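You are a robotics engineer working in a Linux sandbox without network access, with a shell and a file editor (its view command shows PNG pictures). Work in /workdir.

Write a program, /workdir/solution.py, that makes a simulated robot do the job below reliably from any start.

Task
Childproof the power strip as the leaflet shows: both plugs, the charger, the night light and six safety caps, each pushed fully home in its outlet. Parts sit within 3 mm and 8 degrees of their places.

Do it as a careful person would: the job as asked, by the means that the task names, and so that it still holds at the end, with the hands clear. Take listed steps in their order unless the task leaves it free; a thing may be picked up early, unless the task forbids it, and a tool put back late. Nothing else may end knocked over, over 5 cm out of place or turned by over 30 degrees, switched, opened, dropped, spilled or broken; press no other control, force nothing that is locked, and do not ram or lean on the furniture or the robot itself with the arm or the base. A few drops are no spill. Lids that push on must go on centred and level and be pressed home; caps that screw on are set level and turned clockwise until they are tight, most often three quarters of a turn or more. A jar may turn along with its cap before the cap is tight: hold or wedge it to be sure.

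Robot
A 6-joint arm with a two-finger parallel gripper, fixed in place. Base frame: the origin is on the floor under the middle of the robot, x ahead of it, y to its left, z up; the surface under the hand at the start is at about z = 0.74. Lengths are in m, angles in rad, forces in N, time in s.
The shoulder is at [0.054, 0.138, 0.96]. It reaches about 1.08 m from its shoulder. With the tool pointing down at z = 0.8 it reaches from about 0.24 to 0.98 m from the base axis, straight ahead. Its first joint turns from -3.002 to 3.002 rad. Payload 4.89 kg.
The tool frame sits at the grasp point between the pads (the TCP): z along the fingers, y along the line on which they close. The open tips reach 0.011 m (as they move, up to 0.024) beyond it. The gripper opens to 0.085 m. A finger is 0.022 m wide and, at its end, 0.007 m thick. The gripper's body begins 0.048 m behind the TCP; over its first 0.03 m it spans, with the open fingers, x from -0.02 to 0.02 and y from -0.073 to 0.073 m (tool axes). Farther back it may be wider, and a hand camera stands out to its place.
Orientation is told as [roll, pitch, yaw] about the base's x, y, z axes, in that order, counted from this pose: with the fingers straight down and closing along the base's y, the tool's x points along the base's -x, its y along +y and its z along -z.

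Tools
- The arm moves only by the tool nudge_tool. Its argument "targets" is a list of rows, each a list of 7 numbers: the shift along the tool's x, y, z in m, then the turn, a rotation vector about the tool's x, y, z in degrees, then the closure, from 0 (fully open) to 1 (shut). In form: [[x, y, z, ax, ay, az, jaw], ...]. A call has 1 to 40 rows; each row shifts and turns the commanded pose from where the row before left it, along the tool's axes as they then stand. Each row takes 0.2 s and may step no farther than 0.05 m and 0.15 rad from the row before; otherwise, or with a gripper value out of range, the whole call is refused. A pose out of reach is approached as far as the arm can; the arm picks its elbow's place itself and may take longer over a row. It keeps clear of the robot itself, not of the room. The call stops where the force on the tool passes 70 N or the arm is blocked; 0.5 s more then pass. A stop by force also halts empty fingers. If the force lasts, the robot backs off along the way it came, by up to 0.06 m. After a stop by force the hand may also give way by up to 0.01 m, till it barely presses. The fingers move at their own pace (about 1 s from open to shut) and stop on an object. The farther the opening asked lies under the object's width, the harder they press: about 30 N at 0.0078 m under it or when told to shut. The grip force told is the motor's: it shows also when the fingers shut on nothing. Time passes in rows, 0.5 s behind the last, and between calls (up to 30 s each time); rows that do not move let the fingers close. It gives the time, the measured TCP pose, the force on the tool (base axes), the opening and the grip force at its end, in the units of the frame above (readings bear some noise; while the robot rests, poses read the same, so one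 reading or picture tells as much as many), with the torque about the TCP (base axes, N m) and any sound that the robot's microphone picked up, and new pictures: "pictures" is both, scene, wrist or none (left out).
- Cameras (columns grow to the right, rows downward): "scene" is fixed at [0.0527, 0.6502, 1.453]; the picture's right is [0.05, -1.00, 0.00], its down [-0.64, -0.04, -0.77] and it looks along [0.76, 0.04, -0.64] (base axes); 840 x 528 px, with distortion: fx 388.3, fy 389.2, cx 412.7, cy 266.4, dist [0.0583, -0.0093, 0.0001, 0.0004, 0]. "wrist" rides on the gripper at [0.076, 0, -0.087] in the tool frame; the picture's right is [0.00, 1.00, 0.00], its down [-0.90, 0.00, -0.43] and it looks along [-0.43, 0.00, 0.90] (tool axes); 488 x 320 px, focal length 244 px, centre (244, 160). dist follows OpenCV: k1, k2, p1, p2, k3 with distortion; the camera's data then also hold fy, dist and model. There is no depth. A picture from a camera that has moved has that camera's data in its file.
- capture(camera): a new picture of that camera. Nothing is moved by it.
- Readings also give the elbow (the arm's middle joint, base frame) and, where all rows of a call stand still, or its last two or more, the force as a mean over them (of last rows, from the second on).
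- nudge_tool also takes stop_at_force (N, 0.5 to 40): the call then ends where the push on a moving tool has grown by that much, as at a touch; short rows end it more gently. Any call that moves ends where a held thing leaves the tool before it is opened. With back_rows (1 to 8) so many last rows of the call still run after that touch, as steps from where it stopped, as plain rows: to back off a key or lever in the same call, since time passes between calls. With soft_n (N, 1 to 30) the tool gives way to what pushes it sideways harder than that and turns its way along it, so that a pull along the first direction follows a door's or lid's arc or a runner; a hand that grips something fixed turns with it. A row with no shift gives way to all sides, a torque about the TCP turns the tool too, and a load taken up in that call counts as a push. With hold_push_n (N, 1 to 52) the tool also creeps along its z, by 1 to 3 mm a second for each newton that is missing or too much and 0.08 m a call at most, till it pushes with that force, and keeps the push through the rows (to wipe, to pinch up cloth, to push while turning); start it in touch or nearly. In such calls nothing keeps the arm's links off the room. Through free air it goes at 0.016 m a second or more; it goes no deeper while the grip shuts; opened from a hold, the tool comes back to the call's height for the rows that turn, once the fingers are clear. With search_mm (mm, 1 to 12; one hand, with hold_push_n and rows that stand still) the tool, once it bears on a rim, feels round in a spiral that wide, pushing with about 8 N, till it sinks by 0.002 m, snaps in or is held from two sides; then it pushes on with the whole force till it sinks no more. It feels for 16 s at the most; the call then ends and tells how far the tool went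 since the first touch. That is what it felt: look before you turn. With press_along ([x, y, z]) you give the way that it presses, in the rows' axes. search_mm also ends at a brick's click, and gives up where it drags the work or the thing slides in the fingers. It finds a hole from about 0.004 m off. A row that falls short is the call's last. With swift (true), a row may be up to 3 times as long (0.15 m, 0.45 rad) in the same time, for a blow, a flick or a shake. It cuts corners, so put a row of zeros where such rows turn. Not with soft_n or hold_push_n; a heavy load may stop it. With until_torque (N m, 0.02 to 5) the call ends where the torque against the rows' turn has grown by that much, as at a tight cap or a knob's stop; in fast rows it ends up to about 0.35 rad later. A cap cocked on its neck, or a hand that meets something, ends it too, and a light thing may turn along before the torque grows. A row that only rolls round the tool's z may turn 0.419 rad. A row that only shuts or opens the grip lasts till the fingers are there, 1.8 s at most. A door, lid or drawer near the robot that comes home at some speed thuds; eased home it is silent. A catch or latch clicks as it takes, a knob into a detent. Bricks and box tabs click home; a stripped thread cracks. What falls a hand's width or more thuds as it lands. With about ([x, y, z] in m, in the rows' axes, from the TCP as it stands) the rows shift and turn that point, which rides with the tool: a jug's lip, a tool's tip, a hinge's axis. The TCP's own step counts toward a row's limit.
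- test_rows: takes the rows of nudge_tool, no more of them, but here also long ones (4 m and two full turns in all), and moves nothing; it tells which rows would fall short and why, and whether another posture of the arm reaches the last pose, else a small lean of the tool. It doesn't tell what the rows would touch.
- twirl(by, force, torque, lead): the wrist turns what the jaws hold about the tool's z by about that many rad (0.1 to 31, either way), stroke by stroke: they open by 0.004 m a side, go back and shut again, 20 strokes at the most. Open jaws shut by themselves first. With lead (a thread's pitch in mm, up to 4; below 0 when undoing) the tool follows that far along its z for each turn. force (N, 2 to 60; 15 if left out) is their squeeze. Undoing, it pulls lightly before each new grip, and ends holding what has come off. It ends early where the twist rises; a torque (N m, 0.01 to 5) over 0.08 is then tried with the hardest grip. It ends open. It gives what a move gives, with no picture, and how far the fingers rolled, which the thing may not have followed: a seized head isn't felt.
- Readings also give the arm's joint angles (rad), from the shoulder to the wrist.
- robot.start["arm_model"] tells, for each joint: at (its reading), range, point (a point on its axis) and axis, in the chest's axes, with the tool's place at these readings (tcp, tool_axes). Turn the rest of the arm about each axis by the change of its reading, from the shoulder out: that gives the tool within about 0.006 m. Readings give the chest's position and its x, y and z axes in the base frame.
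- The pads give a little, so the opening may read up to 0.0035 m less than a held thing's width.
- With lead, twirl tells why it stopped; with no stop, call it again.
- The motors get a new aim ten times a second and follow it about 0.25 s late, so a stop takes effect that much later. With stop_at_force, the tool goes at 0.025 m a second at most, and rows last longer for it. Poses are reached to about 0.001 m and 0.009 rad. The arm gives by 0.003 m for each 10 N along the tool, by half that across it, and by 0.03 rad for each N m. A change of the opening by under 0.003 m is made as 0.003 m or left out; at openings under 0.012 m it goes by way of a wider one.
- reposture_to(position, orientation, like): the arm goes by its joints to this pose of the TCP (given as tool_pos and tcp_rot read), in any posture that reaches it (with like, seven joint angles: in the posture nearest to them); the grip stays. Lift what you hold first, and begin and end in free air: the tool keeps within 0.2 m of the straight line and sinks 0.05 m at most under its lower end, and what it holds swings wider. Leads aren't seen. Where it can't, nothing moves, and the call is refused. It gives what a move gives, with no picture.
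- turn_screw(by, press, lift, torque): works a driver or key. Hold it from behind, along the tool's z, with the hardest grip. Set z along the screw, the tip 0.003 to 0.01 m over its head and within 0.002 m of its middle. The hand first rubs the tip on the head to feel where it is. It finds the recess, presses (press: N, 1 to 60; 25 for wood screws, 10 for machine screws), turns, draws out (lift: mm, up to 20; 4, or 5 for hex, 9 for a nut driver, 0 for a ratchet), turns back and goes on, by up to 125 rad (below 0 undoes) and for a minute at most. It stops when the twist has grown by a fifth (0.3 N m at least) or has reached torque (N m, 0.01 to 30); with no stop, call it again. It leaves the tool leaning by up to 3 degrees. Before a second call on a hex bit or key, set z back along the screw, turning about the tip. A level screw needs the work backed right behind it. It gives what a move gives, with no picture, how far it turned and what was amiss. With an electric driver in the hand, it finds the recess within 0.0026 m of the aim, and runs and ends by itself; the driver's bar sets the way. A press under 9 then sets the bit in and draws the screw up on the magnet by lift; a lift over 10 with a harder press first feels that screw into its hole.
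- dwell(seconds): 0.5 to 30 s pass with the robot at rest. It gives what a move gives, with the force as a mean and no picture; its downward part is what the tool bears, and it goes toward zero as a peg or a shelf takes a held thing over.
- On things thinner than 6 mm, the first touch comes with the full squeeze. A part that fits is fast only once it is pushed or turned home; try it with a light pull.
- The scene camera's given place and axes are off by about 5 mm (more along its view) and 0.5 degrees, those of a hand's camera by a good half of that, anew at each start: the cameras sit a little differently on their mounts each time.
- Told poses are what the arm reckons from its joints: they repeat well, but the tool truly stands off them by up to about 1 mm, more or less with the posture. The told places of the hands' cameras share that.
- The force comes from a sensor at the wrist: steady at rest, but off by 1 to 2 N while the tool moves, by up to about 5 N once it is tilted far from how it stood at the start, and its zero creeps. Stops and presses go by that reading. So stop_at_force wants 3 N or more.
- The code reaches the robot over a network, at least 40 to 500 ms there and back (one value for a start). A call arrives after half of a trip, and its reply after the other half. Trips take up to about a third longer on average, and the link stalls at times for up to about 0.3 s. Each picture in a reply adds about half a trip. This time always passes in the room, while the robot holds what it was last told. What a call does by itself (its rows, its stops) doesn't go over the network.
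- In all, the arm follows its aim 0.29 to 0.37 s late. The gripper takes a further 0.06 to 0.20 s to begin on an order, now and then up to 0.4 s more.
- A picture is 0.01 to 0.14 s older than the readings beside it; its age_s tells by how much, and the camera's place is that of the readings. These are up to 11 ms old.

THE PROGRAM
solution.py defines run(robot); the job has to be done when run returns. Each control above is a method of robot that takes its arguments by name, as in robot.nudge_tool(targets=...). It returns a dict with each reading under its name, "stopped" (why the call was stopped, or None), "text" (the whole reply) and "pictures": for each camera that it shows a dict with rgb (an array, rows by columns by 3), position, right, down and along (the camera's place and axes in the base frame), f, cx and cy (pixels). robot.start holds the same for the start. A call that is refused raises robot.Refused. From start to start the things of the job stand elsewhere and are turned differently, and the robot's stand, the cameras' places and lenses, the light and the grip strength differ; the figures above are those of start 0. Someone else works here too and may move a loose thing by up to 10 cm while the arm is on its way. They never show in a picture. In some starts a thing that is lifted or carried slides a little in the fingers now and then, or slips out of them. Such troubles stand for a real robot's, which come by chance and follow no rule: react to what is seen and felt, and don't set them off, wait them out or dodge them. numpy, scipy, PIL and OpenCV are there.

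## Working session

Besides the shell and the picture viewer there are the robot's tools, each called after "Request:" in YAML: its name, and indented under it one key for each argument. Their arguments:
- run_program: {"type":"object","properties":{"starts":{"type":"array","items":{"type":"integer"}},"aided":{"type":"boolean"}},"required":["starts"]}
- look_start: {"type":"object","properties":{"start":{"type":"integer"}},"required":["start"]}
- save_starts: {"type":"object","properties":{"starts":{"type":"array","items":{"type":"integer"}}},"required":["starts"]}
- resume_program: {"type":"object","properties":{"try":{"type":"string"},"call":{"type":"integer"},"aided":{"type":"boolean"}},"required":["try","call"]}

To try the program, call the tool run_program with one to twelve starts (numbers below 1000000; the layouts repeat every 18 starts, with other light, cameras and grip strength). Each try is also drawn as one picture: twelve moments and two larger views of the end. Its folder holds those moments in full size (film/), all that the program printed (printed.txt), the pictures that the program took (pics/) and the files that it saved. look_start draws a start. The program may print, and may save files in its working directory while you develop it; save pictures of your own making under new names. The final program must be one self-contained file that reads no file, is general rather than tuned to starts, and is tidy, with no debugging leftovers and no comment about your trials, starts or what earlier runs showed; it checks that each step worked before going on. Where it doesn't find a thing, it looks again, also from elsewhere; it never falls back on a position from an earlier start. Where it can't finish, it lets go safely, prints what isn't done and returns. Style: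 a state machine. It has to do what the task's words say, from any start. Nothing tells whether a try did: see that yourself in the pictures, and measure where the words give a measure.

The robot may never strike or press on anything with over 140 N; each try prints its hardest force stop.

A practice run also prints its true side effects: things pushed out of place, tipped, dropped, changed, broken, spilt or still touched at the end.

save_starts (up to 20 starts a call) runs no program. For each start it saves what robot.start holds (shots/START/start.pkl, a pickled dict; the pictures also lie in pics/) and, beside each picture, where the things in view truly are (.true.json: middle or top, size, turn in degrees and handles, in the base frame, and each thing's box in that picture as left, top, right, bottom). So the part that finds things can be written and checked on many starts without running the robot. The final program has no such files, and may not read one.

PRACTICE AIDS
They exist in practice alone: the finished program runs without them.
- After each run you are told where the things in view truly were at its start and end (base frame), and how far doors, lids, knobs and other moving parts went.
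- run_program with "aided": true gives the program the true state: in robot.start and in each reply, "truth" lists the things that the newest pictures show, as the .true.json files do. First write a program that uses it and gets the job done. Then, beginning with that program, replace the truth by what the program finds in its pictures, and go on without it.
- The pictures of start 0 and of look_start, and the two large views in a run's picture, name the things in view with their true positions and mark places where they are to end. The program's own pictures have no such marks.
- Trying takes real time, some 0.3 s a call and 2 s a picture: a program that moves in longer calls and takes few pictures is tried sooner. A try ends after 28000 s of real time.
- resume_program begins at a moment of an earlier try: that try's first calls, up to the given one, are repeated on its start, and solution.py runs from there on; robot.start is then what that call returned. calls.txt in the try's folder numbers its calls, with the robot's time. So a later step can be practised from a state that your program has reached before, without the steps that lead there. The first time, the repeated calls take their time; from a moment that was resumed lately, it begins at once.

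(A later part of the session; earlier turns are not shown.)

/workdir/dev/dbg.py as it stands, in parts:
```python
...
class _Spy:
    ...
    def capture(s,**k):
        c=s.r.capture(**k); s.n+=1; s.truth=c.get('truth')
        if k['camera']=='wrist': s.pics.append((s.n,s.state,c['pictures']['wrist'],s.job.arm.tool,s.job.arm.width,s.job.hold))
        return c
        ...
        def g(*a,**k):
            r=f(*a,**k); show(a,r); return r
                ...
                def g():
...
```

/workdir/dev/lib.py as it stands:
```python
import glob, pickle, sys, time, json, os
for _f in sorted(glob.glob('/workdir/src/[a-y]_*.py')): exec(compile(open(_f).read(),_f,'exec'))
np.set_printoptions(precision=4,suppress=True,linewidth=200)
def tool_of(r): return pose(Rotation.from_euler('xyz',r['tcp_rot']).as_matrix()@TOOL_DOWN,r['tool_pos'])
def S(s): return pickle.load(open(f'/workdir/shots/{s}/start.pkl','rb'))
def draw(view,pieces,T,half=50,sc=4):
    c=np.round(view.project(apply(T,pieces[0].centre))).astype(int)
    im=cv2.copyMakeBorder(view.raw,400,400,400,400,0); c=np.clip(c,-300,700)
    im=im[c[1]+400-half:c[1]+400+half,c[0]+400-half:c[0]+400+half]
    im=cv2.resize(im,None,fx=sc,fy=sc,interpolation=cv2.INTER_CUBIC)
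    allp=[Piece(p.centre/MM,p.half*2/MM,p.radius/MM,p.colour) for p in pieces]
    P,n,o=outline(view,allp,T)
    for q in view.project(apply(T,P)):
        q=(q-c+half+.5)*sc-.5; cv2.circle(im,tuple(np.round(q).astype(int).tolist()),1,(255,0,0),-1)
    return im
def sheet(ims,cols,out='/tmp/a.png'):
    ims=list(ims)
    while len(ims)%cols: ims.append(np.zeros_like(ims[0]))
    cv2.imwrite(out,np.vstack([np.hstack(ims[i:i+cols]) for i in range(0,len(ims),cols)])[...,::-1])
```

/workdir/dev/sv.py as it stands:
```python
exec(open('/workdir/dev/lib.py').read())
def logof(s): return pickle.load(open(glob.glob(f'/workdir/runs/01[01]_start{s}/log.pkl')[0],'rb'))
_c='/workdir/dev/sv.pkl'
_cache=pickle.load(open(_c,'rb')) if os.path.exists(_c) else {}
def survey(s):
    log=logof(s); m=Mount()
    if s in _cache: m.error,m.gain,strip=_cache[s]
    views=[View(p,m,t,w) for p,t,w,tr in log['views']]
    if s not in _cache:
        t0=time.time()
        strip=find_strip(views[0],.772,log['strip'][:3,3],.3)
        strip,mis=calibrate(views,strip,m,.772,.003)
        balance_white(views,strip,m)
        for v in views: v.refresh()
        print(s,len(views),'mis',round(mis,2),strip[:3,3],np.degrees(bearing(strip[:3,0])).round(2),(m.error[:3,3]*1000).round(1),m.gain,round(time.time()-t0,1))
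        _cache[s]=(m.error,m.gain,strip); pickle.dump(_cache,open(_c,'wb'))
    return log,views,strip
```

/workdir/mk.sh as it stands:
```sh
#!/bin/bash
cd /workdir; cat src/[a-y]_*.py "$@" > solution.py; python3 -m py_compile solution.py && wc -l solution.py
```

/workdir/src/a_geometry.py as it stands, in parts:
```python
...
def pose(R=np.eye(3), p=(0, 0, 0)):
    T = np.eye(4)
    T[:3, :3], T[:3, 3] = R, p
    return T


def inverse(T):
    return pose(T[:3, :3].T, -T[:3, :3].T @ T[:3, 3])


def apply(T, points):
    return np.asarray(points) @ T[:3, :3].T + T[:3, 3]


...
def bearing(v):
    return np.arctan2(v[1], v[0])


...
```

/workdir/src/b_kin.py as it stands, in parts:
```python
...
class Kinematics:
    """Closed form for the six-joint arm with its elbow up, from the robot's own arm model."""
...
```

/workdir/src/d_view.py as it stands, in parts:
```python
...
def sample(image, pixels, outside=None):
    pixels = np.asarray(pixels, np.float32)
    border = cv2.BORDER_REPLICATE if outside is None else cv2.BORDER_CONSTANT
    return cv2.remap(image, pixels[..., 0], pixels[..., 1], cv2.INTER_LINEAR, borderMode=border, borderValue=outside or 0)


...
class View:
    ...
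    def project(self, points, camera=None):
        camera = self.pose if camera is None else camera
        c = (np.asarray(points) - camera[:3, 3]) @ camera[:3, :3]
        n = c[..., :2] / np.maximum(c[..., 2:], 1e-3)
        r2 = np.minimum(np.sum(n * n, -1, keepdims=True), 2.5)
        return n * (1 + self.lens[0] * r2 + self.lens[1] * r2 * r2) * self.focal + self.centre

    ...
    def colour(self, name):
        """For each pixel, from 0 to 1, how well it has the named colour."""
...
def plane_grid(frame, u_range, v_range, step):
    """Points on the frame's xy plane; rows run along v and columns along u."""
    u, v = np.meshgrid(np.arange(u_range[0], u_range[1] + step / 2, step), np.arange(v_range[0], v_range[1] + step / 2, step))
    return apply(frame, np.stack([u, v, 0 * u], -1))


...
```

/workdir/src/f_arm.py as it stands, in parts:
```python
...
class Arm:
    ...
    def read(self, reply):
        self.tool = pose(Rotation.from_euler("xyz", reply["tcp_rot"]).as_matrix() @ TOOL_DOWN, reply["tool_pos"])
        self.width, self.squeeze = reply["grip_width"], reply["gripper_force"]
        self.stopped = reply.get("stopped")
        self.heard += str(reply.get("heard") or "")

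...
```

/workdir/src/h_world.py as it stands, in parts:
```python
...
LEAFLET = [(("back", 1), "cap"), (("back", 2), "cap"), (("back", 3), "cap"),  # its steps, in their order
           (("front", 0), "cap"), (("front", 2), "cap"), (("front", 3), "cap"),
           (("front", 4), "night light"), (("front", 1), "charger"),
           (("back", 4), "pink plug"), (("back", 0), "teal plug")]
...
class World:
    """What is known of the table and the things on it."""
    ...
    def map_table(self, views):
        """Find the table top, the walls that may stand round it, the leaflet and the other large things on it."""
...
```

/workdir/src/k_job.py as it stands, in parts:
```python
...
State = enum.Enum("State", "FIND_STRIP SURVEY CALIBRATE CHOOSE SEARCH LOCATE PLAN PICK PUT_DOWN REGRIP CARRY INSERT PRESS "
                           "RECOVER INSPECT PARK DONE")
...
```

```bash
cd /workdir && for s in 1 3 14 2; do echo == $s; awk '/choose \(.back., 4/{f=1} /choose \(.back., 0/{f=0} f' runs/014_start$s/detail.txt | grep -v "locate\|choose\|recover\|refine pick" | cut -c1-150 | head -22; done; sed -n 280,290p runs/014_start3/calls.txt | cut -c1-200
```

```text
== 1
   #269 recognise pink plug n2 share 0.82 at [0.936 0.243 0.749] tilt 90.0 err [-0.1  1.5  0.3] yaw 0.6 truetilt 90
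[537s #269-269 cpu0.5] plan final False sq True w26 m0.99 tilt 5>5 to [0.887 0.227 0.749]
[549s #269-275 cpu0.1] pick w26.0 F29.3
     #277 FNone tips [212.6   9.8 -22.3] f[1.3, 0.0, 1.1] w26.0  stopped in row 5: force; 
     #278 F1.5 tips [212.8   9.8 -22.3] f[1.2, -0.1, 2.6] w26.0  
[556s #275-278 cpu0.0] put_down 
[565s #278-283 cpu0.2] regrip final True sq True w26 m0.27 tilt 65>25 to [0.73  0.386 0.772]w28.1 F29.5
[573s #283-284 cpu0.1] carry 
     #287 F9 tips [-7.2  4.5  4.6] f[-0.9, 1.0, 10.0] w17.2  
[586s #284-287 cpu0.0] insert 
insert: the pink plug's blades don't find the slots
[615s #292-306 cpu0.9] search 
[637s #306-320 cpu0.9] search 
[655s #320-334 cpu0.9] search 
search: no pink plug is to be seen
[678s #334-348 cpu1.0] search 
search: no pink plug is to be seen
== 3
   #254 recognise pink plug n2 share 0.77 at [1.05  0.33  0.749] tilt 90.0 err [-0.2  0.4  0.3] yaw -0.2 truetilt 90
[522s #254-254 cpu0.5] plan final False sq False w26 m-1.06 tilt 45>45 to [0.95  0.149 0.749]
[542s #254-262 cpu0.2] pick w38.1 F43.3
     #264 FNone tips [165.2 -98.7 -21.3] f[-3.6, -4.1, 3.9] w38.1  stopped in row 5: force; 
     #265 F1.5 tips [165.1 -98.8 -19.9] f[-3.3, -4.2, 3.2] w38.1  
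[554s #262-267 cpu0.0] put_down 
   #272 recognise pink plug n2 share 0.64 at [0.928 0.159 0.749] tilt 90.0 err [-0.4  0.1  0.1] yaw -0.5 truetilt 90
[563s #272-272 cpu0.4] plan final False sq True w26 m1.01 tilt 0>0 to [0.91  0.11  0.749]
[577s #272-277 cpu0.1] pick w25.9 F42.4
     #279 FNone tips [ 164.5 -154.7  -22.5] f[1.0, 0.5, 0.8] w25.9  stopped in row 5: force; 
     #280 F1.5 tips [ 164.6 -154.7  -22.5] f[0.5, 0.3, 2.6] w25.9  
[584s #277-280 cpu0.0] put_down 
[597s #280-286 cpu0.2] regrip final True sq True w26 m0.20 tilt 60>30 to [0.907 0.351 0.772]w40.3 F0.1
regrip: the fingers shut to 14 mm, which isn't the pink plug's width
   #292 recognise pink plug n2 share 0.77 at [0.887 0.112 0.75 ] tilt 90.0 err [-0.5  0.8  0.7] yaw 0.8 truetilt 90
[609s #292-292 cpu0.3] plan final False sq True w26 m1.01 tilt 0>0 to [0.953 0.108 0.749]
[621s #292-298 cpu0.1] pick w25.9 F44.4
     #300 FNone tips [ 199.3 -123.4  -21.9] f[0.6, 0.0, 1.0] w26.2  stopped in row 5: force; 
     #301 F1.5 tips [ 199.2 -123.4  -21.9] f[0.2, 0.1, 2.3] w26.2  
[629s #298-301 cpu0.0] put_down 
[637s #301-305 cpu0.2] regrip final True sq True w26 m0.20 tilt 60>30 to [0.907 0.351 0.772]w26.9 F39.2
[648s #305-307 cpu0.1] carry 
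== 14
   #329 recognise pink plug n2 share 0.80 at [1.042 0.263 0.749] tilt 90.0 err [ 0.7 -0.   0.2] yaw -0.6 truetilt 90
[632s #329-329 cpu0.6] plan final False sq False w26 m-1.34 tilt 30>30 to [0.958 0.197 0.749]
[645s #329-335 cpu0.1] pick w48.1 F38.8
[652s #335-339 cpu0.0] put_down 
   #344 recognise pink plug n2 share 0.70 at [0.933 0.198 0.749] tilt 90.0 err [ 0.1 -0.1  0.3] yaw 0.7 truetilt 90
[661s #344-344 cpu0.5] plan final False sq True w26 m0.99 tilt 5>5 to [0.918 0.158 0.749]
[673s #344-350 cpu0.1] pick w26.0 F37.1
     #352 FNone tips [134.7 -14.6 -22.5] f[0.2, -0.4, 0.6] w26.0  stopped in row 5: force; 
     #353 F1.5 tips [134.6 -14.5 -22.5] f[-0.2, -0.2, 2.6] w26.0  
[680s #350-353 cpu0.0] put_down 
     #355 FNone fing [150.6 -41.6 -57.5] f[-1.1, -1.5, 0.5] w27.9  stopped in row 10: the held thing left the tool; e is now the measured on
[684s #353-355 cpu0.2] regrip final True sq True w26 m0.20 tilt 60>30 to [0.837 0.279 0.772]w27.9 F0.8
regrip: a move fell short: stopped in row 10: the held thing left the tool; e is now the measured one
   #365 recognise pink plug n2 share 0.79 at [0.895 0.2   0.75 ] tilt 90.0 err [0.3 0.4 0.7] yaw -0.1 truetilt 90
[703s #365-365 cpu0.5] plan final False sq True w26 m0.99 tilt 5>5 to [0.958 0.158 0.749]
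[714s #365-370 cpu0.1] pick w26.0 F37.5
     #372 FNone tips [163.2  13.5 -22. ] f[0.1, -0.5, 1.3] w26.0  stopped in row 5: force; 
     #373 F1.5 tips [163.2  13.5 -22. ] f[-0.3, -0.6, 2.7] w26.0  
[720s #370-373 cpu0.0] put_down 
[733s #373-379 cpu0.2] regrip final True sq True w26 m0.20 tilt 60>30 to [0.837 0.279 0.772]w40.3 F0.1
regrip: the fingers shut to 15 mm, which isn't the pink plug's width
   #385 recognise pink plug n2 share 0.87 at [0.943 0.172 0.749] tilt 90.0 err [ 0.2 -0.3  0.5] yaw 0.1 truetilt 90
== 2
   #328 recognise pink plug n2 share 0.88 at [1.011 0.29  0.748] tilt 81.2 err [0.7 0.3 0.5] yaw -1.4 truetilt 90
[640s #328-328 cpu0.4] plan final False sq True w26 m0.74 tilt 30>20 to [0.88  0.258 0.749]
[654s #328-335 cpu0.1] pick w27.2 F24.0
     #337 FNone tips [134.6 -73.5 -19.3] f[-0.6, -0.1, 1.1] w26.9  stopped in row 5: force; 
     #338 F1.5 tips [134.8 -73.5 -19.5] f[-0.9, -0.2, 2.8] w26.9  
[661s #335-338 cpu0.0] put_down 
     #343 FNone fing [ 162.3 -101.7  -56.5] f[2.1, 0.8, 0.7] w9.5  stopped in row 1: the held thing left the tool; e is now the measured one
[674s #338-345 cpu0.2] regrip final True sq True w26 m0.20 tilt 60>30 to [0.838 0.421 0.772]w40.3 F0.0
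regrip: the fingers shut to 10 mm, which isn't the pink plug's width
   #351 recognise pink plug n2 share 0.74 at [0.863 0.273 0.75 ] tilt 90.0 err [ 0.8 -0.2  1.1] yaw 2.4 truetilt 90
[683s #351-351 cpu0.4] plan final False sq True w26 m1.01 tilt 0>0 to [0.841 0.218 0.749]
[694s #351-357 cpu0.1] pick w26.0 F23.7
     #359 FNone tips [ 133.3 -128.9  -22.1] f[0.6, 0.7, 1.1] w26.0  stopped in row 5: force; 
     #360 F1.5 tips [ 133.3 -128.9  -22.1] f[0.4, 0.7, 0.8] w26.0  
[699s #357-360 cpu0.0] put_down 
[707s #360-364 cpu0.2] regrip final True sq True w26 m0.20 tilt 60>30 to [0.838 0.421 0.772]w27.7 F23.3
[718s #364-366 cpu0.1] carry 
     #369 F9 tips [-2.9  2.7 -6.3] f[0.6, -0.7, 2.0] w26.9  stopped in row 3: it sank and bears again, or is held from two sides; e i
[727s #366-369 cpu0.0] insert 
insert: the pink plug's blades don't find the slots
   #379 recognise pink plug n2 share 0.87 at [0.829 0.219 0.75 ] tilt 89.9 err [ 0.9 -0.1  0.3] yaw 0.3 truetilt 84
[754s #379-379 cpu0.4] plan final False sq True w26 m0.99 tilt 5>5 to [0.884 0.218 0.749]
280 584.5 s nudge_tool
281 586.7 s nudge_tool
282 590.7 s nudge_tool
283 591.8 s nudge_tool
284 593.3 s nudge_tool
285 595.0 s nudge_tool
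286 596.8 s nudge_tool
287 598.3 s nudge_tool
288 600.3 s nudge_tool
289 604.1 s nudge_tool
290 604.4 s capture
```

```bash
cd /workdir && cat > dev/h_roll.py <<'E'
ONLY=['night light','charger','pink plug']
def HOOK(job,spy):
    for o,k in LEAFLET:
        if k not in ONLY: job.setbacks[o]=99
    G=globals(); G['MOST_SETBACKS']=0
    job.inspect=lambda: State.DONE
    f0=job.arm.follow
    def snap(tag):
        c=spy.capture(camera='wrist'); t=[x for x in c['truth'] if x['name'].startswith('sound machine plug')]
        T=job.arm.tool
        if t: print('     snap',spy.n,tag,'w',round(job.arm.width*1000,1),'in tool',(apply(inverse(T),t[0]['centre'])*1000).round(1),'z',t[0]['centre'],'yaw',t[0]['yaw'],'tilt',t[0]['tilt'],'tooly',round(np.degrees(bearing(T[:3,1]))))
    def follow(poses,**k):
        if spy.state!='regrip': return f0(poses,**k)
        snap('before')
        for i in range(0,len(poses),4):
            f0(poses[i:i+4],**k); snap('step')
    job.arm.follow=follow
E
./mk.sh dev/dbg.py dev/h_roll.py
```

```text
1761 solution.py
```

Request:
run_program:
  starts: [1,3]
  aided: true

```text
start 1: the program ran to its end; ended at 246 s after 131 calls; force stops 0; side effects: none; picture: runs/015_start1/film.png
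truly, at the start (base frame, m): safety cap middle [0.47, 0.684, 0.755], turned -107.0 degrees; safety cap middle [0.248, 0.495, 0.755], turned -134.0 degrees; safety cap middle [0.551, 0.364, 0.755], turned 124.0 degrees; safety cap middle [0.485, 0.774, 0.755], turned 47.0 degrees; safety cap middle [0.443, 0.325, 0.755], turned 27.0 degrees; safety cap middle [0.722, 0.548, 0.755], turned 49.0 degrees; phone charger middle [0.822, 0.202, 0.754], turned -14.0 degrees; night light middle [0.859, 0.296, 0.758], turned -52.0 degrees; baby monitor plug middle [0.519, 0.644, 0.749], turned -129.0 degrees; sound machine plug middle [0.947, 0.236, 0.749], turned 63.0 degrees
truly, at the end (base frame, m): safety cap middle [0.47, 0.684, 0.755], turned -107.0 degrees; safety cap middle [0.248, 0.495, 0.755], turned -134.0 degrees; safety cap middle [0.551, 0.364, 0.755], turned 124.0 degrees; safety cap middle [0.485, 0.774, 0.755], turned 47.0 degrees; safety cap middle [0.443, 0.325, 0.755], turned 27.0 degrees; safety cap middle [0.722, 0.548, 0.755], turned 49.0 degrees; phone charger middle [0.571, 0.463, 0.781], turned 135.0 degrees; night light middle [0.858, 0.296, 0.758], turned -53.0 degrees; baby monitor plug middle [0.519, 0.644, 0.749], turned -129.0 degrees; sound machine plug middle [0.901, 0.22, 0.749], turned 25.0 degrees; sound machine cord middle [1.018, 0.224, 0.743]; sound machine middle [1.116, 0.375, 0.773], turned -27.0 degrees
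#44 insert: the night light's blades don't find the slots
#131 regrip: the fingers shut to 15 mm, which isn't the pink plug's width
#131 Not done: cap in the back row, outlet 2; cap in the back row, outlet 3; cap in the back row, outlet 4; cap in the front row, outlet 1; cap in the front row, out
SETBACKS 695 stagings 1 snaps 15

start 3: the program ran to its end; ended at 319 s after 146 calls; force stops 0; side effects: ps hush cord is still touched; picture: runs/015_start3/film.png
truly, at the start (base frame, m): safety cap middle [0.483, 0.42, 0.755], turned 107.0 degrees; safety cap middle [0.895, 0.493, 0.755], turned 149.0 degrees; safety cap middle [0.803, 0.583, 0.755], turned -49.0 degrees; safety cap middle [0.45, 0.63, 0.755], turned 29.0 degrees; safety cap middle [0.684, 0.413, 0.755], turned -138.0 degrees; safety cap middle [0.669, 0.622, 0.755], turned 139.0 degrees; phone charger middle [0.928, 0.208, 0.754], turned -45.0 degrees; night light middle [0.858, 0.13, 0.758], turned -82.0 degrees; baby monitor plug middle [0.726, 0.655, 0.749], turned -98.0 degrees; sound machine plug middle [1.058, 0.32, 0.749], turned 39.0 degrees
truly, at the end (base frame, m): safety cap middle [0.483, 0.42, 0.755], turned 107.0 degrees; safety cap middle [0.895, 0.493, 0.755], turned 149.0 degrees; safety cap middle [0.803, 0.583, 0.755], turned -49.0 degrees; safety cap middle [0.45, 0.63, 0.755], turned 29.0 degrees; safety cap middle [0.684, 0.413, 0.755], turned -138.0 degrees; safety cap middle [0.669, 0.622, 0.755], turned 139.0 degrees; phone charger middle [0.747, 0.428, 0.781], turned 135.0 degrees; night light middle [0.865, 0.309, 0.788], turned 135.0 degrees; baby monitor plug middle [0.726, 0.655, 0.749], turned -98.0 degrees; sound machine plug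 middle [0.896, 0.082, 0.755], turned 29.0 degrees; sound machine cord middle [1.074, 0.24, 0.745]
#141 insert: the pink plug's blades don't find the slots
#146 Not done: cap in the back row, outlet 2; cap in the back row, outlet 3; cap in the back row, outlet 4; cap in the front row, outlet 1; cap in the front row, out
SETBACKS 694 stagings 2 snaps 13
```

```bash
cd /workdir && grep -h "snap [0-9]\|tips \[" runs/015_start1/detail.txt runs/015_start3/detail.txt | cut -c1-150; cat > /tmp/t.py <<'E'
exec(open('/workdir/dev/lib.py').read())
ims=[]
for s in (1,3):
    log=pickle.load(open(f'/workdir/runs/015_start{s}/log.pkl','rb'))
    P=[p for n,st,p,*_ in log['pics'] if st=='regrip']
    P=[P[i] for i in (0,1,3,4,5,6,7,len(P)-1)]
    ims+=[cv2.resize(np.asarray(p['rgb'])[100:,134:354],None,fx=1.7,fy=1.7) for p in P]
sheet(ims,4)
E
python3 /tmp/t.py
```

```text
     #44 F9 tips [0.2 0.4 0.8] f[-0.2, -3.5, 6.3] w38.0  
     #47 FNone tips [157.5 116.   -8.8] f[0.8, -0.7, -0.8] w38.0  stopped in row 4: force; 
     #48 F1.5 tips [157.3 115.9  -8.8] f[0.4, -0.5, 2.1] w38.0  
     #80 F9 tips [  0.1  -0.1 -10.5] f[0.2, -0.8, -0.5] w34.0  stopped in row 3: it sank and bears again, or is held from two sides; e i
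     #81 F22 tips [  0.2   0.9 -16.4] f[-1.9, -0.7, 21.1] w34.0 snap 
     #82 F2 tips [  0.    0.9 -16.4] f[0.5, -0.4, 1.8] w34.0  
     snap 109 before w 26.0 in tool [-0.6  0.1 19.6] z [0.907, 0.195, 0.749] yaw 0.0 tilt 90 tooly 0
     snap 111 step w 34.8 in tool [ 2.8 -0.9 16.4] z [0.906, 0.199, 0.75] yaw 24.0 tilt 90 tooly 0
     snap 112 before w 34.8 in tool [ 2.8 -0.9 16.4] z [0.906, 0.199, 0.75] yaw 24.0 tilt 90 tooly 0
     snap 114 step w 29.6 in tool [ 7.2 -0.3 19.9] z [0.907, 0.22, 0.749] yaw 11.0 tilt 90 tooly 0
     snap 116 step w 29.6 in tool [ 9.3 -1.7 26. ] z [0.905, 0.218, 0.749] yaw 14.0 tilt 90 tooly 0
     snap 118 step w 29.6 in tool [ 7.7 -2.1 30.8] z [0.905, 0.214, 0.749] yaw 19.0 tilt 90 tooly 0
     snap 120 step w 29.6 in tool [ 7.  -5.1 38.5] z [0.902, 0.215, 0.749] yaw 27.0 tilt 90 tooly 0
     snap 122 step w 29.6 in tool [ 5.4 -4.8 39.7] z [0.902, 0.214, 0.749] yaw 27.0 tilt 91 tooly 0
     snap 123 before w 29.6 in tool [ 5.4 -4.8 39.7] z [0.902, 0.214, 0.749] yaw 27.0 tilt 91 tooly 0
     snap 125 step w 14.9 in tool [ 8.7 -0.6 43.5] z [0.906, 0.219, 0.75] yaw 9.0 tilt 93 tooly 0
     snap 126 before w 14.9 in tool [ 8.7 -0.6 43.5] z [0.906, 0.219, 0.75] yaw 9.0 tilt 93 tooly 0
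     snap 128 step w 39.6 in tool [ 8.4 -5.6 44.8] z [0.901, 0.22, 0.749] yaw 25.0 tilt 90 tooly 0
     snap 129 before w 39.6 in tool [ 8.4 -5.6 44.8] z [0.901, 0.22, 0.749] yaw 25.0 tilt 90 tooly 0
     snap 131 step w 39.6 in tool [ 8.9 -5.4 74.8] z [0.901, 0.22, 0.749] yaw 25.0 tilt 90 tooly 0
     #45 F9 tips [ -0.4  -0.8 -10.2] f[1.7, -3.5, 0.7] w38.1  stopped in row 3: it sank and bears again, or is held from two sides; e i
     #46 F22 tips [ -0.1  -0.6 -15.6] f[-0.1, -3.0, 19.7] w38.1 snap 
     #47 F2 tips [ -0.2  -0.6 -15.6] f[1.8, -3.3, 1.8] w38.1  
     #75 F9 tips [  0.4  -1.1 -11. ] f[2.0, -2.0, 0.9] w33.9  stopped in row 3: it sank and bears again, or is held from two sides; e i
     #76 F22 tips [  0.6  -0.9 -16.2] f[-1.5, -2.7, 18.9] w33.9 snap 
     #77 F2 tips [  0.5  -0.9 -16.3] f[1.8, -2.0, 0.3] w33.9  
     #101 FNone tips [165.3 -98.6 -21.8] f[-3.7, -4.1, 4.0] w38.1  stopped in row 5: force; 
     #102 F1.5 tips [165.1 -98.6 -20.4] f[-4.1, -4.5, 2.5] w38.1  
     #118 FNone tips [ 164.3 -154.8  -22.5] f[0.0, 0.1, 1.1] w25.9  stopped in row 5: force; 
     #119 F1.5 tips [ 164.3 -154.8  -22.5] f[-0.1, -0.2, 2.8] w25.9  
     snap 120 before w 25.9 in tool [ 3.8  0.2 17.5] z [0.907, 0.098, 0.749] yaw -15.0 tilt 90 tooly -15
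     snap 122 step w 30.4 in tool [ 8.3 -1.2 16.8] z [0.907, 0.103, 0.749] yaw -2.0 tilt 90 tooly -15
     snap 123 before w 30.4 in tool [ 8.3 -1.2 16.8] z [0.907, 0.103, 0.749] yaw -2.0 tilt 90 tooly -15
     snap 125 step w 30.1 in tool [ 9.6 -0.6 16.9] z [0.909, 0.108, 0.754] yaw -2.0 tilt 100 tooly -15
     snap 127 step w 30.1 in tool [10.3 -1.2 19.4] z [0.907, 0.104, 0.757] yaw -2.0 tilt 107 tooly -15
     snap 129 step w 30.1 in tool [10.7 -1.1 21. ] z [0.906, 0.098, 0.76] yaw -1.0 tilt 111 tooly -15
     snap 131 step w 30.4 in tool [10.6 -1.6 22.1] z [0.904, 0.094, 0.762] yaw 0.0 tilt 114 tooly -15
     snap 132 before w 30.4 in tool [10.6 -1.6 22.1] z [0.904, 0.094, 0.762] yaw 0.0 tilt 114 tooly -15
     snap 134 step w 30.4 in tool [10.7 -1.4 22.2] z [0.905, 0.094, 0.762] yaw 0.0 tilt 114 tooly -15
     snap 135 before w 30.4 in tool [10.7 -1.4 22.2] z [0.905, 0.094, 0.762] yaw 0.0 tilt 114 tooly -15
     snap 137 step w 26.9 in tool [13.2 -0.2 24.7] z [0.907, 0.097, 0.763] yaw -11.0 tilt 113 tooly -15
     #141 F9 tips [ 0.9  0.7 -1.7] f[-0.4, -0.6, 7.9] w26.2  
     #143 FNone tips [ 167.1 -151.2  -25.5] f[2.4, -1.8, -1.7] w25.9  stopped in row 5: force; 
     #144 F1.5 tips [ 167.1 -151.3  -25.4] f[0.7, -1.1, 4.0] w25.9  
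```

View /tmp/a.png

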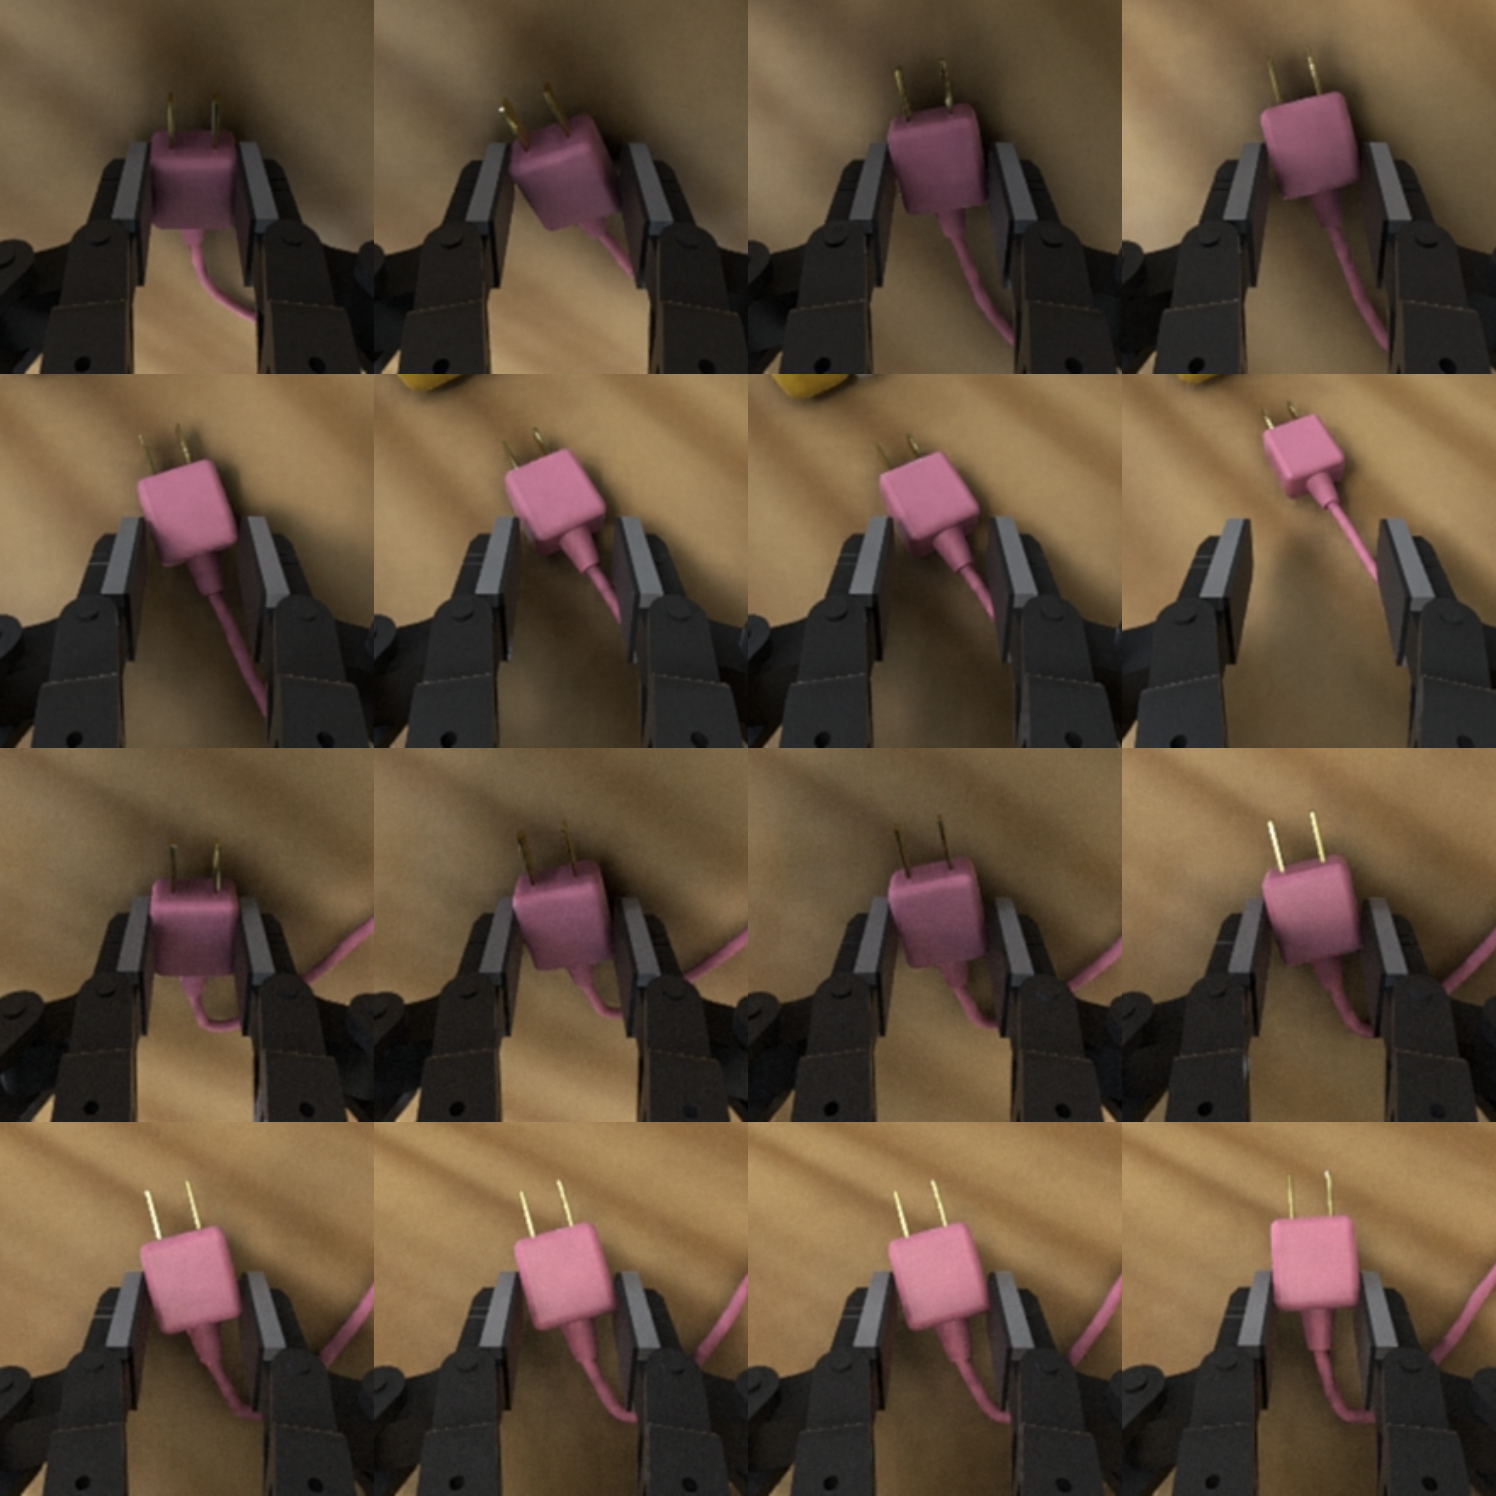

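```bash
cd /workdir && cat > /tmp/t.py <<'E'
exec(open('/workdir/dev/sv.py').read())
ims=[]
for s in (1,3,14,9):
    log,views,strip=survey(s)
    w=World(Kinematics(log['start']),strip); w.map_table(views)
    F=pose(strip[:3,:3],[*strip[:2,3],.742]); g=plane_grid(F,(-.55,.62),(-.35,.4),.0015)
    acc=np.zeros(g.shape,np.float32); wt=np.zeros(g.shape[:2],np.float32)
    for v in views:
        px=v.project(g); k=sample((~v.colour('hand')).astype(np.float32),px,0.0)/np.linalg.norm(g[...,:2]-v.eye[:2],axis=2).clip(.05)**6
        acc+=sample(v.rgb,px)*k[...,None]; wt+=k
    im=(acc/np.maximum(wt,1e-6)[...,None]).clip(0,255).astype(np.uint8)
    for d in w.devices:
        c=((apply(inverse(F),d)[:2]-[-.55,-.35])/.0015).astype(int); cv2.circle(im,tuple(c.tolist()),4,(255,0,0),-1)
    r=((apply(inverse(F),[.06,0,.74])[:2]-[-.55,-.35])/.0015).astype(int); cv2.circle(im,tuple(r.tolist()),int(.926/.0015),(0,255,0),1)
    ims.append(im[::-1].copy())
sheet(ims,2)
E
python3 /tmp/t.py
```

```text
(no output)
```

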